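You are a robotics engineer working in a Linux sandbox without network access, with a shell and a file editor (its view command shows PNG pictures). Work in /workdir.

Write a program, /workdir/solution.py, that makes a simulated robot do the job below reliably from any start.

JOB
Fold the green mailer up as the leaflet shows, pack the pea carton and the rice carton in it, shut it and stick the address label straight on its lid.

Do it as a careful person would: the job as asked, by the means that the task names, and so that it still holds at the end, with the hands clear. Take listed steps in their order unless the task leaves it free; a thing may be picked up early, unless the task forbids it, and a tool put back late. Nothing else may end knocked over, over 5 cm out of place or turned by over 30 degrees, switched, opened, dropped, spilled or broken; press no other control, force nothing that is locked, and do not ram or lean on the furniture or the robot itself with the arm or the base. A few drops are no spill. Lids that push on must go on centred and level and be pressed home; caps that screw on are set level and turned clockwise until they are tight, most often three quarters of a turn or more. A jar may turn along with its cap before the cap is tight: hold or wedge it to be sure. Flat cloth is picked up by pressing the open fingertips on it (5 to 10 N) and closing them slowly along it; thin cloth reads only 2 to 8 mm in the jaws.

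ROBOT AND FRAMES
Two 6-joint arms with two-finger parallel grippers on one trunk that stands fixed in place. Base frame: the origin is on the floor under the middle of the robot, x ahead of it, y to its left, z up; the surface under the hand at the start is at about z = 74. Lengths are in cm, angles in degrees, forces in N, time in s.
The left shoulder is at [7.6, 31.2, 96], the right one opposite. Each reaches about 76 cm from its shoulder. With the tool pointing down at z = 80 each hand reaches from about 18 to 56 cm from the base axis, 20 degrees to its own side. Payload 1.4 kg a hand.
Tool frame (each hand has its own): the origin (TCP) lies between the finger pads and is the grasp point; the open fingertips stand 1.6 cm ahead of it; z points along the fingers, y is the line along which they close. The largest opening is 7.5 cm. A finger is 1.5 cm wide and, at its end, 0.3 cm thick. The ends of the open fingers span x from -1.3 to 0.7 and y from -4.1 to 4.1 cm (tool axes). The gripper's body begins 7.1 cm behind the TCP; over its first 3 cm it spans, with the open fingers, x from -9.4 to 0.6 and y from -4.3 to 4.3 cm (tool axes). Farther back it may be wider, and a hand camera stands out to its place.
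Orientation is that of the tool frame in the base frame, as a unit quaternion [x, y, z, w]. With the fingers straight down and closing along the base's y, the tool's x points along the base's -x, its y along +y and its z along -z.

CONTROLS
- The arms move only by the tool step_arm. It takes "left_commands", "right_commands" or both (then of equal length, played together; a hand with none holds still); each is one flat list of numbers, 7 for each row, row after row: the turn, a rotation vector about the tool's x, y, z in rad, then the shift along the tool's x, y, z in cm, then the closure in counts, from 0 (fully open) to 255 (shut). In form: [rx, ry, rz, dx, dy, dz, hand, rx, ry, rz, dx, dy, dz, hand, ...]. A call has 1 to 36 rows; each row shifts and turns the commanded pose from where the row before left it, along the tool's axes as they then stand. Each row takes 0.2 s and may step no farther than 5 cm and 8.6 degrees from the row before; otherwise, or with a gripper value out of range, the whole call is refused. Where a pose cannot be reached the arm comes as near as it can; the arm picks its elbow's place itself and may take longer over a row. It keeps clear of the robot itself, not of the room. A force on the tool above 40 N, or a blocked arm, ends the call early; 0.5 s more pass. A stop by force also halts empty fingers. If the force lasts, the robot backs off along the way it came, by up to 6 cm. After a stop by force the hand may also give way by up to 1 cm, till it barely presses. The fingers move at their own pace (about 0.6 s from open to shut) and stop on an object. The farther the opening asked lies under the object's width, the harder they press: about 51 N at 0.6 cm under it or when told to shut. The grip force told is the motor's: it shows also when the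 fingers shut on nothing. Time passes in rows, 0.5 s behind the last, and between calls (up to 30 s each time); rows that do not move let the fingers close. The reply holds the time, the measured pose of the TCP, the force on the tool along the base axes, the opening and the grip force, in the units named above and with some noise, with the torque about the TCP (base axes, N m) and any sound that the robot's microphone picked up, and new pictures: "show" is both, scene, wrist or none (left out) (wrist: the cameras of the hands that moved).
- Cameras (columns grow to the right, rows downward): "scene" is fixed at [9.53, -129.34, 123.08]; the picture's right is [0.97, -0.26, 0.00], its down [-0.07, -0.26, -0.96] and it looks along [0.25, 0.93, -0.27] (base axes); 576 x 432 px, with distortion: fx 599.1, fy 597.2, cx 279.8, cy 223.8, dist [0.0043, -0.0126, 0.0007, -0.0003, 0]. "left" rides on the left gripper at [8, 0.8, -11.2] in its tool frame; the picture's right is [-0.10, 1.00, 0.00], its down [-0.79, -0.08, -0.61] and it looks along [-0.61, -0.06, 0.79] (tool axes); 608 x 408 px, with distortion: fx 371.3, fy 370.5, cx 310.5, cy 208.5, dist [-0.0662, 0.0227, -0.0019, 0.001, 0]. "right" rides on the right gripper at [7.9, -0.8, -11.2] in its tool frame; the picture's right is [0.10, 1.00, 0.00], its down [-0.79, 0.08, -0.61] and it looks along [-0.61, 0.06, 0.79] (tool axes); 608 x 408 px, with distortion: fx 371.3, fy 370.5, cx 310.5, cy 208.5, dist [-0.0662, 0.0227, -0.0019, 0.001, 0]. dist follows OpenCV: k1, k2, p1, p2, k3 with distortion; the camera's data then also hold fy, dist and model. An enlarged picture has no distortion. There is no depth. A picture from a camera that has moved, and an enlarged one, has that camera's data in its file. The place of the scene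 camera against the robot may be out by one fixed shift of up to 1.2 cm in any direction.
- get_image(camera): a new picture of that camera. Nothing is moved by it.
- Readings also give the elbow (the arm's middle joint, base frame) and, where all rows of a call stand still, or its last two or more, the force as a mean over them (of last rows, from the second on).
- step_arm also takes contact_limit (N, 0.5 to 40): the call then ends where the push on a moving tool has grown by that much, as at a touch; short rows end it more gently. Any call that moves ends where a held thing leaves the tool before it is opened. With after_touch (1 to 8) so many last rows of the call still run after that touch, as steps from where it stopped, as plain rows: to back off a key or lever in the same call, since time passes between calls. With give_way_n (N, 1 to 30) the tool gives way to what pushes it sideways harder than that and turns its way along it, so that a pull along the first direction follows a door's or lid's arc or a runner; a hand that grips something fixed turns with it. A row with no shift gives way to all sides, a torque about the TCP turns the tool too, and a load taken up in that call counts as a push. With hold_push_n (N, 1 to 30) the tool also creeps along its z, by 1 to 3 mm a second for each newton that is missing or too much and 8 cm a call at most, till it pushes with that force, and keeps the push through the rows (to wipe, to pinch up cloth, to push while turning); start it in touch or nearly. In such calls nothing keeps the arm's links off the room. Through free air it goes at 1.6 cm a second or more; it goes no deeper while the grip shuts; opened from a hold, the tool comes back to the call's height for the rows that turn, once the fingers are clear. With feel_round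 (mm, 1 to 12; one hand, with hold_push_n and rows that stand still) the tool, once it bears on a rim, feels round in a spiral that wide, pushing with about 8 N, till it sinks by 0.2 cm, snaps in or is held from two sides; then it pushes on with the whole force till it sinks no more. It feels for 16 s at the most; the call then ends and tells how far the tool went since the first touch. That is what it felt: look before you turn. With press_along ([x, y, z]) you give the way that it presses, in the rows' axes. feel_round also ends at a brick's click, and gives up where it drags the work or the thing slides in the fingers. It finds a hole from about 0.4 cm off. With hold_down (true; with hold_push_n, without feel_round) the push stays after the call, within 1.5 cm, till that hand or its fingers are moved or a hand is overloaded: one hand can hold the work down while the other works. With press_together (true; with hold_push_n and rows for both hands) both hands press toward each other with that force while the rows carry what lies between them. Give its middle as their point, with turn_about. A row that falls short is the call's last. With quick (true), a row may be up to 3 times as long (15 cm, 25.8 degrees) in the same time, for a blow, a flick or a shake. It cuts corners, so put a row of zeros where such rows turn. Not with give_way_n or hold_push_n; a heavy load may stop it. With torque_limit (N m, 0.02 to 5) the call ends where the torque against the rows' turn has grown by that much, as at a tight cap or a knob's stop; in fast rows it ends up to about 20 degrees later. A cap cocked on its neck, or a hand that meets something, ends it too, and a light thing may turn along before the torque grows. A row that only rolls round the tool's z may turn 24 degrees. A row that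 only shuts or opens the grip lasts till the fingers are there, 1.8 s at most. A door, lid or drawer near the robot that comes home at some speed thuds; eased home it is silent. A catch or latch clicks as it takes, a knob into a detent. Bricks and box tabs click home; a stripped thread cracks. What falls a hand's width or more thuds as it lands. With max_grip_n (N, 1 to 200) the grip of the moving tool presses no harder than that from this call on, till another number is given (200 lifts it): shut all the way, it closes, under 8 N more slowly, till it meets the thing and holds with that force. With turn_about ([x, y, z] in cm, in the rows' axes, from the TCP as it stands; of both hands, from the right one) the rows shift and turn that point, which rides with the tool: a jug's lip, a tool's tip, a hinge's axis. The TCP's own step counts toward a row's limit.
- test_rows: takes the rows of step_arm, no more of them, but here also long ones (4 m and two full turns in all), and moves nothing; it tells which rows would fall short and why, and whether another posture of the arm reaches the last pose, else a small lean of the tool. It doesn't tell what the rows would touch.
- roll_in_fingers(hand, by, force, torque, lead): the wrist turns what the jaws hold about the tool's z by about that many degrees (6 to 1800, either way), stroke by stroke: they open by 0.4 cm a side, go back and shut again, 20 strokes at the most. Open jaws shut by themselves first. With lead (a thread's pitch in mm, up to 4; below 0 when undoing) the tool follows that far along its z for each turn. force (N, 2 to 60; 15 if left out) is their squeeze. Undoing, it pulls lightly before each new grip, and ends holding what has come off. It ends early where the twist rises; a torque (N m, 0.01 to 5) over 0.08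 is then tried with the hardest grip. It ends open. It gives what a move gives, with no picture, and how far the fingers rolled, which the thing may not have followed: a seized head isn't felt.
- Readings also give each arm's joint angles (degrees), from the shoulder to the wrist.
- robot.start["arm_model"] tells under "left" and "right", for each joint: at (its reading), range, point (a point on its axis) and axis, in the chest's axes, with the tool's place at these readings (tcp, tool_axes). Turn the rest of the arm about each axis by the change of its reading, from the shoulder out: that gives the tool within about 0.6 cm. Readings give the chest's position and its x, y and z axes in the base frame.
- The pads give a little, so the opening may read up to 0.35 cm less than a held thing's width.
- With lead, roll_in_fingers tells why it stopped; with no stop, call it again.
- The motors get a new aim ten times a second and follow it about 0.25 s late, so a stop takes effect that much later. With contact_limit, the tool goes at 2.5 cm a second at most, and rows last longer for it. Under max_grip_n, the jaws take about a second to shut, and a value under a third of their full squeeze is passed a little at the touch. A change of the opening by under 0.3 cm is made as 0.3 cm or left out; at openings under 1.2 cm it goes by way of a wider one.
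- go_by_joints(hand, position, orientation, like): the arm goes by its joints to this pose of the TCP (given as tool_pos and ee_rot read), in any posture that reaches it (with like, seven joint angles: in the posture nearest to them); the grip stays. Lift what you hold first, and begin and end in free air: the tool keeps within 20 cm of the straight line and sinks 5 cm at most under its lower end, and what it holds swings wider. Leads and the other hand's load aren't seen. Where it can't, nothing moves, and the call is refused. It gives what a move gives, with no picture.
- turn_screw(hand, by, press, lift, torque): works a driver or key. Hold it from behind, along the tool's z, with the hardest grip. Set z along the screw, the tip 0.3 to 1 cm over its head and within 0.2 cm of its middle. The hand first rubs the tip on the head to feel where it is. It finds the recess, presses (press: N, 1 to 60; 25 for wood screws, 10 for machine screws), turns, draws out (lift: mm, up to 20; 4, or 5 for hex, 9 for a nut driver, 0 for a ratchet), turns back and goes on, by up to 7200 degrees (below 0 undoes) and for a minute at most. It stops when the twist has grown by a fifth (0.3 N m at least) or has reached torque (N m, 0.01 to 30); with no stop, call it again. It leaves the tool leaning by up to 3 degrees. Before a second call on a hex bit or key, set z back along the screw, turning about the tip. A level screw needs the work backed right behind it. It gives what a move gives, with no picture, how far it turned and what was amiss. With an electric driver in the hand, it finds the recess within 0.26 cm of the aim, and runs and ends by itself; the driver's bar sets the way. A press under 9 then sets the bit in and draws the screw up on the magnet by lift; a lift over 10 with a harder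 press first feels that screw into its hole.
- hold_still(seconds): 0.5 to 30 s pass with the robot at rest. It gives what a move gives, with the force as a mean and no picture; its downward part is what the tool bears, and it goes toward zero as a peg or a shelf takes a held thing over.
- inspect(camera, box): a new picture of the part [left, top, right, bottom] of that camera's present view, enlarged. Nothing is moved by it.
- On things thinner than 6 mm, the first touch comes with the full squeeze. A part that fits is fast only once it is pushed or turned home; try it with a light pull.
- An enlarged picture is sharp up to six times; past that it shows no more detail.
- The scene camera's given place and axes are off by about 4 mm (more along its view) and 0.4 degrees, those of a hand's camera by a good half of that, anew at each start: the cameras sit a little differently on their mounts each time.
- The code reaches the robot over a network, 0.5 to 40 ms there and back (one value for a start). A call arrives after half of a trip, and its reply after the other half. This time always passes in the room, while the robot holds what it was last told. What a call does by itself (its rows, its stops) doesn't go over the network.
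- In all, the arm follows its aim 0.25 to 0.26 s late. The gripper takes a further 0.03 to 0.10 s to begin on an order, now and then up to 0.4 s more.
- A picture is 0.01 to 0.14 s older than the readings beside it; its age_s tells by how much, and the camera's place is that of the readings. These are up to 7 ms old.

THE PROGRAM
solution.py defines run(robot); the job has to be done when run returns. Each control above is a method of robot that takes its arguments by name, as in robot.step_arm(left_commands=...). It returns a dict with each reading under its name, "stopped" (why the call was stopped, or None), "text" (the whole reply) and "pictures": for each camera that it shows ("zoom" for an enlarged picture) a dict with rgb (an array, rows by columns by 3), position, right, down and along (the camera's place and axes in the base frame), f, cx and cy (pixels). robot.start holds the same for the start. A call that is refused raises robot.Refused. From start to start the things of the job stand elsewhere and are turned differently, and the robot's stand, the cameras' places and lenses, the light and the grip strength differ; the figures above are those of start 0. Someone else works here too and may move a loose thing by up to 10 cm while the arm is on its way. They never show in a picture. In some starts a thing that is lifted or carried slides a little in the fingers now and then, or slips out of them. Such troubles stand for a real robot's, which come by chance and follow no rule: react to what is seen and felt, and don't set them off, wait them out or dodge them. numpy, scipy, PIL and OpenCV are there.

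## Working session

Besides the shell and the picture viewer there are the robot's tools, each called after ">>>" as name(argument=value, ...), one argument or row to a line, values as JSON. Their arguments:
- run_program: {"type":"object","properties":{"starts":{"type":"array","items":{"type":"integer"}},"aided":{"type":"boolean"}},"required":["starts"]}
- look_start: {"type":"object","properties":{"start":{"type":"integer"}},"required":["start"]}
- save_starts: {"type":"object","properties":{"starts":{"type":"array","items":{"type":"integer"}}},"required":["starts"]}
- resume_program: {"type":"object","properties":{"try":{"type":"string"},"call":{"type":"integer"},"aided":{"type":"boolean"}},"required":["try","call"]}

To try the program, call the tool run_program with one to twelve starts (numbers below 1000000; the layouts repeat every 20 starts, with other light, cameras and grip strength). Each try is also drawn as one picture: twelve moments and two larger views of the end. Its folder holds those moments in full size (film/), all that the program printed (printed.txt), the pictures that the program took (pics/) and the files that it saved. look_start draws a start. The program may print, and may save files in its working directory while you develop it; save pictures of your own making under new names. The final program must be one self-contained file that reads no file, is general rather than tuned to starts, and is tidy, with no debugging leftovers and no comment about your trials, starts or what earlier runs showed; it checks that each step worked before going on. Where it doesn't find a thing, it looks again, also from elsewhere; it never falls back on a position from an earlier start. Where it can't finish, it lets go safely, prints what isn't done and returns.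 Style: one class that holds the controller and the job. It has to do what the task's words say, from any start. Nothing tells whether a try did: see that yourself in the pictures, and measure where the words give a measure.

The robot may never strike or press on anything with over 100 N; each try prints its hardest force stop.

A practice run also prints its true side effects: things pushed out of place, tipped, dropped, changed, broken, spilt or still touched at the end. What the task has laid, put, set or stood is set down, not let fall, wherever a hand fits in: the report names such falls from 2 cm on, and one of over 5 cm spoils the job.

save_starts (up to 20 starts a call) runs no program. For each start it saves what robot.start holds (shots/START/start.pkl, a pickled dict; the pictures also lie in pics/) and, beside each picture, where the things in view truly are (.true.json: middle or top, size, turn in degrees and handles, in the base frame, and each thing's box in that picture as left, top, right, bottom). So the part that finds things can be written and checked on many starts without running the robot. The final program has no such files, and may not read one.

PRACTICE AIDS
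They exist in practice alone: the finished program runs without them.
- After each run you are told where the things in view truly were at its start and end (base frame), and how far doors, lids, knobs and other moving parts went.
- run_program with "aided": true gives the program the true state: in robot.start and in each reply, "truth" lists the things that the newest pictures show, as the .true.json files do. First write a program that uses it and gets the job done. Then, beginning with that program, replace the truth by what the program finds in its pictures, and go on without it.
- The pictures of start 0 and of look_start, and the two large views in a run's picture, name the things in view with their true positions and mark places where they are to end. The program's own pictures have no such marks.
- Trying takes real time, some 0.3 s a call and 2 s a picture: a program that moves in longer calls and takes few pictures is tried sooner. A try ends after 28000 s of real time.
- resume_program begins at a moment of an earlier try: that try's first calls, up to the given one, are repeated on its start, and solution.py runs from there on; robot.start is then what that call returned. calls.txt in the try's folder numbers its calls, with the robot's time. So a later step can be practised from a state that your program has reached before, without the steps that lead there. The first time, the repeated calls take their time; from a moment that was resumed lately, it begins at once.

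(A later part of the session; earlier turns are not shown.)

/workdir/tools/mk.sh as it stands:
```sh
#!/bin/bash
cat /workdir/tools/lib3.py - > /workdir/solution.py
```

```bash
cd /workdir; ls; ls tools; wc -l tools/*.py; cat tools/b.sh; cat tools/lib3.py
```

```text
pics
runs
shots
solution.py
start0
tools
b.sh
blank.png
blank.py
body.py
dry.py
ev.py
geo.py
grip.py
kin.py
labx.txt
lib0.py
lib1.py
lib2.py
lib3.py
maps.py
mk.sh
opt.py
ortho0.py
r1.py
s0.py
s1.py
s2.py
s3.py
s4.py
s5.py
tv.py
   29 tools/blank.py
   36 tools/body.py
   52 tools/dry.py
   18 tools/ev.py
   15 tools/geo.py
   16 tools/grip.py
   34 tools/kin.py
   69 tools/lib0.py
  115 tools/lib1.py
  145 tools/lib2.py
  183 tools/lib3.py
   26 tools/maps.py
   28 tools/opt.py
   39 tools/ortho0.py
    6 tools/r1.py
   39 tools/s0.py
   50 tools/s1.py
   27 tools/s2.py
   12 tools/s3.py
   45 tools/s4.py
  101 tools/s5.py
   12 tools/tv.py
 1097 total
#!/bin/bash
cd /workdir; (cat tools/s[0-9].py; echo "def run(robot):"; echo "    c=C(robot); $1") | tools/mk.sh; shift; python3 tools/dry.py ${@:-39.5,-3,0}
import json, pickle, time, re
import numpy as np, cv2
from scipy.spatial.transform import Rotation as Rot
np.set_printoptions(precision=1, suppress=True, linewidth=160)
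DOWN=np.diag([-1.,1,-1]); MIR=np.diag([1.,-1,1])
def rz(a): return Rot.from_euler('z',a,degrees=True).as_matrix()
def ry(a): return Rot.from_euler('y',a,degrees=True).as_matrix()
def rx(a): return Rot.from_euler('x',a,degrees=True).as_matrix()
def sind(a): return np.sin(np.radians(a))
def cosd(a): return np.cos(np.radians(a))
def rot(axis,a):
    x,y,z=axis; c,s=np.cos(a),np.sin(a); C=1-c
    return np.array([[c+x*x*C,x*y*C-z*s,x*z*C+y*s],[y*x*C+z*s,c+y*y*C,y*z*C-x*s],[z*x*C-y*s,z*y*C+x*s,c+z*z*C]])
def logm(R):
    w=0.5*np.array([R[2,1]-R[1,2],R[0,2]-R[2,0],R[1,0]-R[0,1]]); s=np.linalg.norm(w); c=(np.trace(R)-1)/2
    if s<1e-7: return w if c>0 else Rot.from_matrix(R).as_rotvec()
    return w*np.arctan2(s,c)/s
class Arm:
    def __init__(s,start,h):
        m=start['arm_model'][h]; k=[0,1,3,4,5,6]; s.k=k
        c=np.array(start['chest position'])
        s.q0=np.radians(np.array(m['at'])[k]); s.rng=np.radians(np.array(m['range'])[k])
        s.pt=np.array(m['point'])[k]+c; s.ax=np.array(m['axis'])[k]; s.ax/=np.linalg.norm(s.ax,axis=1)[:,None]
        s.tcp=np.array(m['tcp'])+c; s.R0=Rot.from_matrix(np.array(m['tool_axes']).T).as_matrix()
    def fk(s,q):
        R=np.eye(3); t=np.zeros(3); P=np.zeros((6,3)); A=np.zeros((6,3))
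        for i in range(6):
            P[i]=R@s.pt[i]+t; A[i]=R@s.ax[i]
            Ri=rot(s.ax[i],q[i]-s.q0[i]); t=t+R@(s.pt[i]-Ri@s.pt[i]); R=R@Ri
        return R@s.tcp+t,R@s.R0,P,A
    def ik(s,p,R,q,it=40,lead=0):
        lo=s.rng[:,0]+np.radians([3,3,15,2.5,3,3])-lead; hi=s.rng[:,1]-np.radians([3,3,3,2.5,3,3])-lead; q=np.clip(q,lo,hi)
        for _ in range(it):
            p1,R1,P,A=s.fk(q); e=np.r_[p-p1,6*logm(R@R1.T)]; J=np.vstack([np.cross(A,p1-P).T,6*A.T])
            for k in range(2):
                dq=np.linalg.solve(J.T@J+(0.2+12*min(np.linalg.norm(e),1))*np.eye(6),J.T@e); out=((q<=lo)&(dq<0))|((q>=hi)&(dq>0))
                if not out.any(): break
                J[:,out]=0
            q=np.clip(q+dq*min(1,0.3/max(np.abs(dq).max(),1e-9)),lo,hi)
            if np.abs(dq).max()<2e-3: break
        return q,np.linalg.norm(e[:3]),np.degrees(np.linalg.norm(e[3:])/6)
KQ=np.array([70,75,80,11,11,10.]); FRIC=np.radians([0.21,0.6,0.5,0.32,0.38,0.32]); SAG=np.radians([0,0.05,-0.22,0,0,0])
def H(fwd=0,inw=0,yaw=0): return ry(-fwd)@rx(inw)@rz(yaw)@DOWN
def P(q,R,w=0.,f=0,n=1,z=1.6,x=0.,F=(0,0,0),**S):
    """right-hand terms; f=+-1: point is on the pad of the finger at tool +-y"""
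    return (np.array(q,float),R,w,np.array([x,f*w/2,z]),n,np.array(F,float),S)
HANDS=('left','right')
class C:
    def __init__(s,robot):
        s.robot=robot; s.r=robot.start if 'left_tool_pos' in robot.start else robot.hold_still(seconds=0.5)
        s.cmd={h:s.pose(h) for h in HANDS}
        s.arm={h:Arm(robot.start,h) for h in HANDS}; s.q={h:np.radians(np.array(s.r[h+'_joint angles'])[s.arm[h].k]) for h in HANDS}
        s.fr={h:np.zeros(6) for h in HANDS}; s.last=dict(s.q); s.T={}; s.upd(robot.start)
        s.most=np.zeros(2); s.t={}; s.lead={}; s.bias={}; [s.rest(h) for h in HANDS]; r=robot.get_image(camera='scene'); s.upd(r); s.scene=r['pictures']['scene']; s.snaps=[]; s.frame(); s.n=1; s.sync()
    def upd(s,r):
        for t in r.get('truth',[]) or []: s.T[t['name']]=t
    def pose(s,h): return np.array(s.r[h+'_tool_pos'],float), Rot.from_quat(s.r[h+'_ee_rot']).as_matrix()
    def shape(s,**a):
        if type(s.robot).__name__=='Dry': s.robot.ang.update(a)
    def frame(s):
        m=s.T['green mailer']; s.phi=m['yaw']+90; s.o=np.array([m['centre'][0],m['centre'][1],74.]); s.M=rz(s.phi)
    def at(s,o,phi): s.o=np.array(o,float); s.phi=phi; s.M=rz(phi)
    def solve(s,h,p,R):
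        a=s.arm[h]; d=p-a.pt[0]; j=np.r_[np.arctan2(d[1],d[0]),np.radians([25,85,60,90,0])]
        for _ in range(3): j,ep,er=a.ik(p,R,j,40)
        return j,ep,er
    def look(s):
        if type(s.robot).__name__!='Dry': s.upd(s.robot.get_image(camera='scene')); s.n+=1
        s.frame()
    def W(s,u,v,z): return s.o+s.M@np.array([u,v,z],float)
    def world(s,h,wp):
        if isinstance(wp,dict): return wp
        q,R,w,off,n,F,S=wp
        if h=='left': q=MIR@q; R=MIR@R@MIR; off=MIR@off; F=MIR@F
        R=s.M@R
        return dict(p=s.W(*q)-R@off,R=R,w=w,off=off,F=s.M@F,n=n,S=S)
    def command(s,h,t):
        a=s.arm[h]; j,ep,er=a.ik(t['p']+s.bias[h],t['R'],s.q[h],30,s.lead[h]); s.q[h]=j; p0,R0,Pj,Aj=a.fk(j)
        s.short[h]=np.maximum(s.short[h],(ep,er))
        if type(s.robot).__name__=='Dry': s.robot.want[h]=j
        dq=np.cross(Aj,p0+R0@t['off']-Pj)@t['F']/100/KQ
        s.fr[h]=np.clip(s.fr[h]+(j+dq-s.last[h])/0.007,-1,1); s.last[h]=j+dq; s.lead[h]=dq+s.fr[h]*FRIC+SAG
        p1,R1=a.fk(j+s.lead[h])[:2]; s.gap[h]=np.maximum(s.gap[h],(np.linalg.norm(p1-p0),np.degrees(np.linalg.norm(logm(R1@R0.T)))))
        return p1,R1
    def sync(s):
        if type(s.robot).__name__=='Dry': return
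        for h in HANDS:
            p,R=s.pose(h); p=p+V(0,0,0.5); s.r=s.robot.go_by_joints(hand=h,position=list(p),orientation=list(Rot.from_matrix(R).as_quat()),like=list(s.r[h+'_joint angles'])); s.n+=1; s.cmd[h]=(p,R); s.rest(h)
    def wait(s,t): s.r=s.robot.hold_still(seconds=t); s.n+=1
    def use(s,h): s.A=h; s.B=HANDS[h=='left']
    def rest(s,h):
        p,R=s.pose(h); s.q[h]=np.radians(np.array(s.r[h+'_joint angles'])[s.arm[h].k]); s.last[h]=s.q[h]; s.lead[h]=np.zeros(6); s.bias[h]=np.zeros(3)
        s.t[h]=dict(p=p,R=R,w=s.t[h]['w'] if h in s.t else s.r[h+'_width'],off=s.t[h]['off'] if h in s.t else V(0,0,1.6),F=np.zeros(3),n=1)
    def go(s,A=(),B=(),left=(),right=(),step=3,turn=7,show='none',soft=False,depth=0,**kw):
        if A or B: left,right=(A,B) if s.A=='left' else (B,A)
        ways={h:[s.world(h,w) for w in v] for h,v in (('left',left),('right',right)) if v}
        own=[]; rs={h:[] for h in ways}; track={h:[] for h in ways}; s.short={h:np.zeros(2) for h in ways}; s.gap={h:np.zeros(2) for h in ways}
        for i in range(max(len(v) for v in ways.values())):
            n=1; seg={}
            for h,v in ways.items():
                a,b=s.t[h],v[min(i,len(v)-1)]; rv=Rot.from_matrix(a['R'].T@b['R']).as_rotvec(); seg[h]=(a,b,rv); s.t[h]=b
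                n=int(max(n,b['n'] if i<len(v) else 1,np.ceil(np.linalg.norm(b['p']-a['p'])/step),np.ceil(np.degrees(np.linalg.norm(rv))/turn),np.ceil(np.linalg.norm(b['F']-a['F'])/5)))
            for f in np.arange(1,n+1)/n:
                d={}
                for h,(a,b,rv) in seg.items():
                    t={k:a[k]+f*(b[k]-a[k]) for k in ('p','w','off','F')}; t['R']=a['R']@Rot.from_rotvec(rv*f).as_matrix()
                    p1,R1=s.command(h,t); p,R=s.cmd[h]; d[h]=(p1-p,Rot.from_matrix(R.T@R1).as_rotvec(),int(round(255*(1-np.clip(t['w'],0,7.5)/7.5))))
                if type(s.robot).__name__=='Dry': s.robot.check(s,seg,f)
                k=int(max(max(np.linalg.norm(x[0])/4.8,np.linalg.norm(x[1])/0.145) for x in d.values()))+1
                own+=[i]*k
                for h,(dp,rv,g) in d.items():
                    for _ in range(k):
                        p,R=s.cmd[h]; rs[h].append([*rv/k,*R.T@dp/k,g]); s.cmd[h]=(p+dp/k,R@Rot.from_rotvec(rv/k).as_matrix()); track[h].append(s.cmd[h])
        for h,(ep,er) in s.short.items():
            if ep>0.5 or er>2.5: print(f'   short {h} {ep:.1f}cm {er:.0f}deg')
        n=max(len(v) for v in rs.values())
        for i in range(0,n,36):
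            a={h+'_commands':[float(x) for r in v[i:i+36] for x in r] for h,v in rs.items()}
            s.r=s.robot.step_arm(show=show if i+36>=n else 'none',**a,**kw); s.upd(s.r); s.n+=1
            bad=[l for l in s.r['text'].split('\n') if any(k in l for k in ('reach','short','sound','heard','click','left the','thud'))]
            if bad and not s.r['stopped']: print('   !!',[b[:120] for b in bad])
            if s.r['stopped']:
                print('STOP',s.r['stopped'][:70],s.gap)
                keep={h:s.t[h] for h in HANDS if h not in ways}; s.say('   at stop',*HANDS)
                if 'left the tool' in s.r['stopped'] and depth<4:
                    j=own[min(i+int(re.search(r'row (\d+)',s.r['stopped']).group(1))-1,len(own)-1)]; more={h:v[min(j,len(v)-1):] for h,v in (('left',left),('right',right)) if v}
                    for h in ways: s.cmd[h]=s.pose(h); s.rest(h); s.t[h]['w']=s.r[h+'_width']-0.1
                    for h,t in keep.items():
                        if np.any(t['F']) and -s.r[h+'_wrist_force'][2]*t['F'][2]<0.55*t['F'][2]**2: s.cmd[h]=s.pose(h); s.rest(h); s.go(**{h:[t]})
                    return s.go(**more,step=step,turn=turn,show=show,soft=soft,depth=depth+1,**kw)
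                for h in HANDS: s.cmd[h]=s.pose(h); s.rest(h)
                if not soft: s.snap('stop'); raise SystemError('stopped')
                return False
            m=re.search(r'out of reach.*?row (\d+)',s.r['text'])
            if m:
                for h in ways: s.cmd[h]=track[h][i+int(m.group(1))-1]; s.rest(h)
                return False
        for h in ways: s.most=np.maximum(s.most,s.gap[h])
        return True
    def where(s,h):
        p,R=s.pose(h); q=s.M.T@(p+R@s.t[h]['off']-s.o)
        return MIR@q if h=='left' else q
    def tilt(s,h):
        z=s.M.T@s.pose(h)[1][:,2]; z=MIR@z if h=='left' else z
        return np.round(np.degrees([np.arctan2(z[0],-z[2]),np.arcsin(z[1])])).astype(int)
    def force(s,h):
        q=s.M.T@np.array(s.r[h+'_wrist_force']); return MIR@q if h=='left' else q
    def say(s,tag,*hs):
        if type(s.robot).__name__=='Dry': return
        hs=[getattr(s,h) if len(h)==1 else h for h in hs]
        print(tag,*[f"{h[0].upper()}{s.where(h)} F{np.round(s.force(h)).astype(int)} w{s.r[h+'_width']:.2f} t{s.tilt(h)}" for h in hs])
    def zoom(s,Pt,size):
        c=s.scene
        d=np.array(Pt)-c['position']; z=d@c['along']
        u=c['f']*(d@c['right'])/z+c['cx']; v=c['f']*(d@c['down'])/z+c['cy']; w=c['f']*size/z/2
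        u=np.clip(u,w,576-w); v=np.clip(v,.75*w,432-.75*w)
        r=s.robot.inspect(camera='scene',box=[int(max(0,u-w)),int(max(0,v-.75*w)),int(min(576,u+w)),int(min(432,v+.75*w))]); s.upd(r); s.n+=1
        return r['pictures']['zoom']['rgb']
    def probe(s,tag=''):
        if type(s.robot).__name__=='Dry': return
        s.zoom(s.W(6.15,0,3),7); s.zoom(s.W(0,10,5),16); s.zoom(s.W(-2,-9,4),14)
        if tag: print(f'[{s.n}]',tag,s.angles())
    def ang(s,n): return s.T.get('green mailer '+n,{}).get('now',0)
    def angles(s):
        return ' '.join(''.join(w[0] for w in n[13:].split())+'='+str(round(t['now'])) for n,t in sorted(s.T.items()) if 'now' in t and abs(t['now'])>2.5)
    def snap(s,tag,cam='scene',q=(0,0,5),size=48,box=None):
        if type(s.robot).__name__=='Dry': return print('--',tag,end=' ')
        if cam=='scene': im=s.zoom(s.W(*q),size)
        elif box: r=s.robot.inspect(camera=cam,box=list(box)); s.upd(r); im=r['pictures']['zoom']['rgb']; s.n+=1
        else: r=s.robot.get_image(camera=cam); s.upd(r); im=r['pictures'][cam]['rgb']; s.n+=1
        m=s.T['green mailer']
        print(f'[{s.n}]',tag,s.angles(),'|',*m['centre'][:2],m['yaw']+90,m['tilt'] or '')
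        im=cv2.resize(im,(448,320),interpolation=cv2.INTER_AREA); im=(255*(im/255.)**0.75).astype('u1'); cv2.putText(im,tag,(5,20),0,0.7,(255,255,0),2)
        s.snaps.append(im); s.sheet()
    def sheet(s):
        k=(len(s.snaps)-1)//12; name=f'sheet{k}.png'; ims=list(s.snaps)[12*k:]; cols=3 if len(ims)<=9 else 4
        while len(ims)%cols: ims.append(ims[0]*0)
        cv2.imwrite(name,np.vstack([np.hstack(ims[i:i+cols]) for i in range(0,len(ims),cols)])[...,::-1])
def V(*a): return np.array(a,float)
def reach(h,p,least=0):
    """tilt (fwd,inw) that the hand needs at world point p"""
    d=V(p[0]-6,(p[1] if h=='right' else -p[1])+30); r=np.linalg.norm(d)
    return d/r*np.clip((r-47)*2.2,least,45)
```

```bash
cd /workdir; for f in tools/s0.py tools/s1.py tools/s2.py tools/s3.py; do echo "#### $f"; cat $f; done
```

```text
#### tools/s0.py
LAY=[(42,-0.3),(41.4,-4.9),(48.4,-8.8),(42.6,-6.7),(38.8,-15.7),(43.8,0.2),(38,4.1),(35.3,-3.7),(37.6,8.3),(36.7,-9.1),(40.4,-1.9),(47,-12.1),(47.8,-8),(43.7,-0.7),(36.1,15.2),(37.7,-6.8),(42.4,-5.4),(38.5,-10.5),(36.2,0.7),(38.3,8.2)]
XE=[24.5,22,34,28,24,25,25,19.5,19,20,24,28,33,25,20.5,24,29,25,23,23]
def target(c):
    k=np.argmin(np.linalg.norm(np.array(LAY)-c.o[:2],axis=1)); T=c.T; r2=lambda a:rz(a)[:2,:2]
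    a,b=[np.array(T[n+' carton']['centre'][:2]) for n in ('pea','rice')]; d=a-b; box=V((16,8.5),(16,-8.5),(-16,-8.5),(-16,8.5))
    G=(a+b)/2+box@r2(np.degrees(np.arctan2(d[1],d[0]))).T; l=T['address label']; y=l['yaw']+90
    L=l['centre'][:2]+r2(y)@[8.6,0]+box@r2(y).T
    c.xe=XE[k]
    return max(38.5,XE[k]+(14.7 if XE[k]<29 else 9)),np.clip(0,L[:,1].max()+24,G[:,1].min()-24)
def drag(c,x,y,N=13):
    o,phi=c.o-V(0,0,74),c.phi; c.o=V(0,0,74); c.M=np.eye(3)
    sg={'left':1,'right':-1}; mir=lambda h,p:MIR@p if h=='left' else p
    spot={h:V(np.clip(-phi/6,-3.5,3.5)*-sg[h],18.3*sg[h],0.3) for h in HANDS}
    src={h:o+rz(phi)@spot[h] for h in HANDS}; dst={h:V(x,y,0)+rz(-0.11*phi)@spot[h] for h in HANDS}
    R={h:H(*(reach(h,src[h])+reach(h,dst[h]))/2+V(3-np.clip(3*(29-src[h][0]),0,18),4),90) for h in HANDS}
    wp=lambda h,p,**k:P(mir(h,p),R[h],**k)
    both=lambda f:c.go(**{h:f(h) for h in HANDS})
    both(lambda h:[wp(h,src[h]+V(0,0,14)),wp(h,src[h]+V(0,0,2))])
    both(lambda h:[wp(h,src[h],n=3),wp(h,src[h],n=4,F=(0,0,-N))])
    tip=lambda h:mir(h,c.where(h))*V(1,1,0)+V(0,0,0.3)
    aim={h:dst[h]+tip(h)-src[h] for h in HANDS}; k={h:0.5 for h in HANDS}
    for i in range(45):
        p={h:tip(h) for h in HANDS}; mid=sum(p.values())/2; d=p['left']-p['right']; g=aim['left']-aim['right']
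        turn=np.degrees(np.arctan2(np.cross(d,g)[2],d@g)); shift=sum(aim.values())/2-mid
        way={h:shift+np.radians(turn)*np.cross(V(0,0,1),p[h]-mid) for h in HANDS}; L={h:np.linalg.norm(way[h]) for h in HANDS}; far=max(L.values())
        if far<0.9: break
        lead={h:way[h]*min(1,2/far) for h in HANDS}
        if not both(lambda h:[wp(h,p[h]+lead[h],n=3,F=mir(h,k[h]*N*way[h]/max(L[h],0.5*far)+V(0,0,-N)))]): break
        for h in HANDS:
            got=(tip(h)-p[h])@way[h]/L[h]; k[h]=np.clip(k[h]+0.06*(0.6*np.linalg.norm(lead[h])-got+0.2),0.3,0.9)
    p={h:tip(h) for h in HANDS}
    both(lambda h:[wp(h,p[h],n=3,F=(0,0,-N)),wp(h,p[h],n=2),wp(h,p[h]+V(0,0,4),n=2),wp(h,p[h]+V(0,0,12))])
    c.sync(); c.look(); print('goal',round(x,1),round(y,1),'got',c.o,c.phi,'steps',i)
def place(c):
    g=target(c)
    for i in range(3):
        if np.linalg.norm(c.o[:2]-g)>1.5 or abs(c.phi)>3.5: drag(c,*g)
        if type(c.robot).__name__=='Dry': c.robot.truth[0].update(centre=[*g,74],yaw=-90); c.upd(c.robot.reply()); c.frame(); break
    c.snap('dragged')
#### tools/s1.py
def stage1(c,top=154,hold=20,up=76):
    c.use('right' if c.o[1]>1 else 'left')
    RR=lambda t,i=0:H(t,i,90); v=-4.5; hq=V(10.3,-4.5,0.3)
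    RL=H(2+2*max(0,c.o[0]-41),32,70)
    arc=lambda a,r=17.6:V(6.15-r*cosd(a),v,r*sind(a))
    frc=lambda a,N,T:N*V(cosd(a),0.2,-sind(a))+T*V(sind(a),0,cosd(a))
    c.go(B=[P(hq+(0,-8,12),RL),P(hq+(0,0,2),RL)],A=[P((-13,v-6,12),RR(3),7,1),P((-13,v,2.5),RR(3),7,1)])
    c.go(B=[P(hq,RL,n=3),P(hq,RL,F=(0,0,-18),n=6)]); z=-0.8
    if c.o[0]-c.xe>11.5:
      z=0.9
      for t,i,N in ((2,0,6),(2,-4,6),(3,4,7),(0,0,8),(5,-2,5),(0,-7,7)):
        R=RR(t,i); e=arc(0)
        c.go(A=[P((-13,v,1.2),R,7,1),P((-12.6,v,0),R,7,1,n=3,F=(0,0,-3)),P(e,R,7,1,n=4,F=(N+2,0.2*N,-3)),P(e,R,7,1,n=2,F=(N,0.2*N,-1))])
        a=c.where(c.A); c.say('edge','A','B'); ok=a[0]<-10.2; b=a
        if ok: c.go(A=[P(arc(k),RR(t-0.55*k,i),7,1,n=4,F=frc(k,N,2),base=k,bw=k) for k in (4,9,14)]); b=c.where(c.A); ok=b[0]-a[0]<1.6
        if ok: c.go(A=[P(arc(k),RR(t-0.5*k,i),7,1,n=3,F=frc(k,N,2),base=k,bw=k) for k in (21,27,33)]); b=c.where(c.A); ok=b[0]-a[0]<4.2
        print('lift',t,i,N,b-a,ok)
        if ok: break
        c.go(A=[P(b+V(0,0,1),R,7,1),P((-13,v,3),R,7,1)]); c.look()
      
      c.go(A=[P(arc(22),RR(-7,i),7,1,n=2,F=frc(20,3,0),base=20,bw=20),P(arc(13),RR(0,i),7,1,n=2,base=10,bw=10),P(arc(12,19.5),RR(10,i),7,1,n=2)]); c.look(); c.frame()
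    v=-6.5; T=lambda a:RR(np.interp(a,(10,35,up),(25,34,82-up)),45); d=lambda a,k:k*V(cosd(a+8),0,-sind(a+8))-V(0.1,0,0.1)
    c.go(A=[P((-12.5,v-1,7),RR(15,30),6,1),P((-12.5,v,z),T(0),6,1),P((-10.2,v,z),T(0),6,1,n=3)]+[P(arc(a)+d(a,k),T(a),6,1,n=2,F=frc(a,0,2),base=a-3,bw=a-3) for a,k in ((15,1.8),(25,2.2),(36,2.6),(48,2.7),(62,2.7))]); c.say('under','A')
    g=lambda a,n=2:P(arc(a)+d(a,2.7),T(a),0,1,n=n,F=frc(a,0,2),base=a-3,bw=a-3)
    c.go(A=[g(62,5),g(62),g(up,4)]); c.say('pinch','A'); c.wait(8)
    wall=lambda a,t,f,w=0,r=2.7,n=2,b=0,**S:P(arc(a,12.3)+V(-r*cosd(t),0,0.15+r*sind(t))+b*RR(90-t,45)[:,2],RR(90-t,45),w,0,n=n,F=(0,0,-f),base=a,fw=t-a,**S)
    c.go(A=[wall(60,72,0,bw=60),wall(48,60,0,bw=48)])
    c.go(B=[P(hq+(0,0,0),RL,n=3),P(hq+(1,-2,5),RL),P(hq+(-2,-20,16),RL)])
    c.go(A=[wall(38,60,3,bw=42),wall(28,65,4),wall(17,70,4),wall(7,75,4),wall(0,80,5),wall(0,90,5)]); 
    c.go(A=[wall(0,t,4) for t in (100,112)]+[wall(0,100,3),wall(0,80,1),wall(0,75,1,w=4,n=4),wall(0,75,0,w=4,b=-8)]); c.snap('front'); c.frame()
def squash(c,h,g,top,R,v,dz,other=lambda t:()):
    """hand h presses wall g (-1 front, 1 back) down to top"""
    at=lambda t,r=4.1:V(g*(6.15+r*cosd(t)+0.3*sind(t)),v,0.15+r*sind(t)-0.25*cosd(t)+dz)
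    t=138; f=5
    for i in range(12):
        c.go(**{h:[P(at(t),R,n=3,F=f*V(-g*0.3,0,-0.95))]},**dict(other(min(t,top)))); m=c.where(h)
        du,z=6.15-g*m[0],m[2]-dz-0.15; got=180-np.degrees(np.arctan2(z,du)-np.arcsin(0.36/np.hypot(z,du))); print(round(got),end=' ')
        if got>top-1: break
        t=min(t+5,top); f+=np.clip((t-got)*0.2,0.7,2)
    return t,f
def front(c,top=151,hold=10):
    hq=V(2,-6.5,0.3); RH=H(10,32,80); v=-5; R=lambda t:H(np.interp(t,(60,140),(25,15)),25,90)
    c.go(A=[P((-2.2,v-3,11),R(150))],B=[P(hq+(0,-6,14),RH)]); press(c,hq,RH,16,9)
    c.go(A=[P((-2.2,v,1.5),R(150)),P((-2.2,v,0.3),R(150),n=3),P((-2.2,v,0.3),R(150),n=5,F=(0,0,-9))]); dz=c.where(c.A)[2]-0.3
    at=lambda t,r=4.2:V(-6.15-r*cosd(t)-0.4*sind(t),v,0.15+r*sind(t)-0.2*cosd(t)+dz*np.clip((t-90)/40,0,1))
    push=lambda t,f,r=4.2,n=2:P(at(t,r),R(t),n=n,F=f*V(sind(t),0,cosd(t)),fw=max(t,60))
    c.go(A=[P((-3,v,8),R(120)),push(60,0,9),push(35,0,7),push(40,0)]+[push(t,np.interp(t,(55,140),(0,6))) for t in (60,80,100,115,130)])
    squash(c,c.A,-1,top,R(150),v,dz)
    c.say('fold','A'); c.snap('fold'); c.wait(hold)
    c.go(A=[push(t,f) for t,f in ((140,4),(120,2),(100,0.5),(80,0))]+[push(80,0,10)]); c.go(B=lift(c,hq,RH)); c.snap('front'); c.frame()
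#### tools/s2.py
def press(c,q,R,N,up=12):
    """B presses at q"""
    c.go(B=[P(V(*q)+(0,0,up),R),P(V(*q)+(0,0,2),R)]); c.go(B=[P(q,R,n=3),P(q,R,F=(0,0,-N),n=5)])
def lift(c,q,R,up=12): return [P(q,R,n=3),P(V(*q)+(0,0,3),R),P(V(*q)+(0,0,up),R)]
def stage2(c,top=151,hold=10):
    c.use('left'); r=12.5; dv=0
    def wing(t,w=0,fn=0,fr=0,d=(0,0),n=2,om=None,**S):
        om=np.interp(t,(40,60,85,110,148),(42,25,3,0,-12)) if om is None else om
        rh=V(cosd(t),0,sind(t)); nh=V(-sind(t),0,cosd(t)); Q=Rot.from_rotvec(-np.radians(om)*rh).as_matrix()
        return P(V(6.15,-9.3+d[0]+dv,0.15)+r*rh+Q@V(0,-1.3,0)+d[1]*nh,Q@H(t-90,70,90),w,n=n,F=fn*nh-fr*rh,**(S or dict(bw=t,llw=om,rlw=om)))
    hq=V(-0.5,-4,0.3); RH=H(14,28,80); t0=38
    c.go(A=[wing(t0,7.5,d=(-9,9),bw=36),wing(t0,7.5,d=(-6,-0.8),bw=36)],B=[P(hq+(0,-4,14),RH)]); 
    RP=H(5,28,90); c.go(B=[P((2.4,-5,9),RP),P((2.4,-5,1.5),RP),P((2.4,-5,0.3),RP,n=3),P((2.4,-5,0.3),RP,n=5,F=(0,0,-9))]); dz=c.where(c.B)[2]-0.3
    c.go(B=[P((2.4,-5,0.3),RP,n=2),P((2.4,-5,2),RP)]); press(c,hq,RH,15,3)
    c.go(A=[wing(t0,7.5,d=(0,-0.8),n=4,bw=36)]); 
    c.go(A=[wing(t0+3,0,n=5),wing(t0+3,0,n=3)])
    c.go(A=[wing(t,0,np.interp(t,(42,65),(0,2.3)),2,n=3) for t in (50,60,70,80,88)]+[wing(88,0,2.3,7)]); 
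    m=c.where(c.A); r=m[2]-0.15; dv=m[1]+10.6; c.go(A=[wing(88,0,2.3,8)])
    c.go(B=lift(c,hq,RH,6)+[P(hq+(-3,-16,13),RH),P(hq+(-3,-24,18),RH)]); 
    fr=lambda t:np.interp(t,(90,120,147),(8,7,4))
    c.go(A=[wing(t,0,2.5,fr(t)) for t in (100,110,120)]); 
    c.go(A=[wing(t,0,2.7,fr(t),n=3) for t in (128,135,142)])
    c.go(B=[P((2.5,-14,15),RP),P((2.5,-5,8),RP),P((2.8,-5,4.2),RP)])
    squash(c,c.B,1,top,RP,-5,dz,lambda t:{c.A:[wing(max(t,142),0,2,3,n=3)]}); c.say('top','A','B'); c.snap('top')
    c.wait(hold)
    c.go(B=[P((2.8,-5,3.5),RP,n=3),P((2.5,-5,8),RP),P((2.5,-16,15),RP),P((-2,-26,18),RP)],A=[wing(142,0,2.7,4,n=3)])
    c.go(A=[wing(t,0,f,3,n=4) for t,f in ((135,1.8),(120,1.2),(105,0.6),(92,0))]+[wing(92,6,n=4),wing(92,6,d=(-8,0))]); c.snap('back'); c.frame()
#### tools/s3.py
def ears(c,h,top=150,hold=8):
    c.use(h); hq=V(-0.5,-5,0.3); RH=H(14,30,80); k=h[0]
    RB=lambda e:H(*[np.interp(e,(35,70,100,140),x) for x in ((0,20,36,40),(48,48,36,32),(0,-20,-52,-72))])
    RF=lambda e:H(*[np.interp(e,(0,70,120,150),x) for x in ((12,24,12,-4),(18,30,32,30),(-76,-70,-76,-78))])
    def ear(g,e,z=1.6,f=1.2,r=0,d=0.9,a=None):
        r=r or np.interp(e,(0,120),(3.2,4.5))
        return P((g*(6.4-r*sind(e)+d*cosd(e)),-10-r*cosd(e)-d*sind(e),z),(RB if g>0 else RF)(e),n=2,F=f*V(-g*cosd(e),sind(e),0),**{k+('be' if g>0 else 'fe'):a or max(e,0)})
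    c.go(A=[P((-3,-19,14),H(14,35,40)),P((6,-24,12),RB(0))],B=[P(hq+(-2,-14,14),RH),P(hq+(0,-4,14),RH)]); press(c,hq,RH,13,9)
    c.go(A=[P((12.3,-20,4),RB(0)),P((12.3,-12.7,1.6),RB(0))]+[ear(1,e) for e in np.linspace(0,top,8)]); c.say('be','A'); c.wait(hold)
    c.go(A=[ear(1,120,f=0),ear(1,95,f=0),ear(1,70,3,0,a=88),ear(1,60,8,0,8,a=88),P((-9,-19,9),RF(0)),P((-12.3,-13,7),RF(0)),P((-12.3,-12.7,1.6),RF(0))]); c.probe('back ear')
    c.go(A=[ear(-1,e) for e in np.linspace(0,top,8)]); c.say('fe','A'); c.snap('fe'); c.wait(hold)
    c.go(A=[ear(-1,120,f=0),ear(-1,100,2.5,0),ear(-1,80,5,0,4,a=88),ear(-1,70,10,0,7,a=88)]); c.go(B=lift(c,hq,RH)); c.probe(); c.snap('ears'); c.frame()
```

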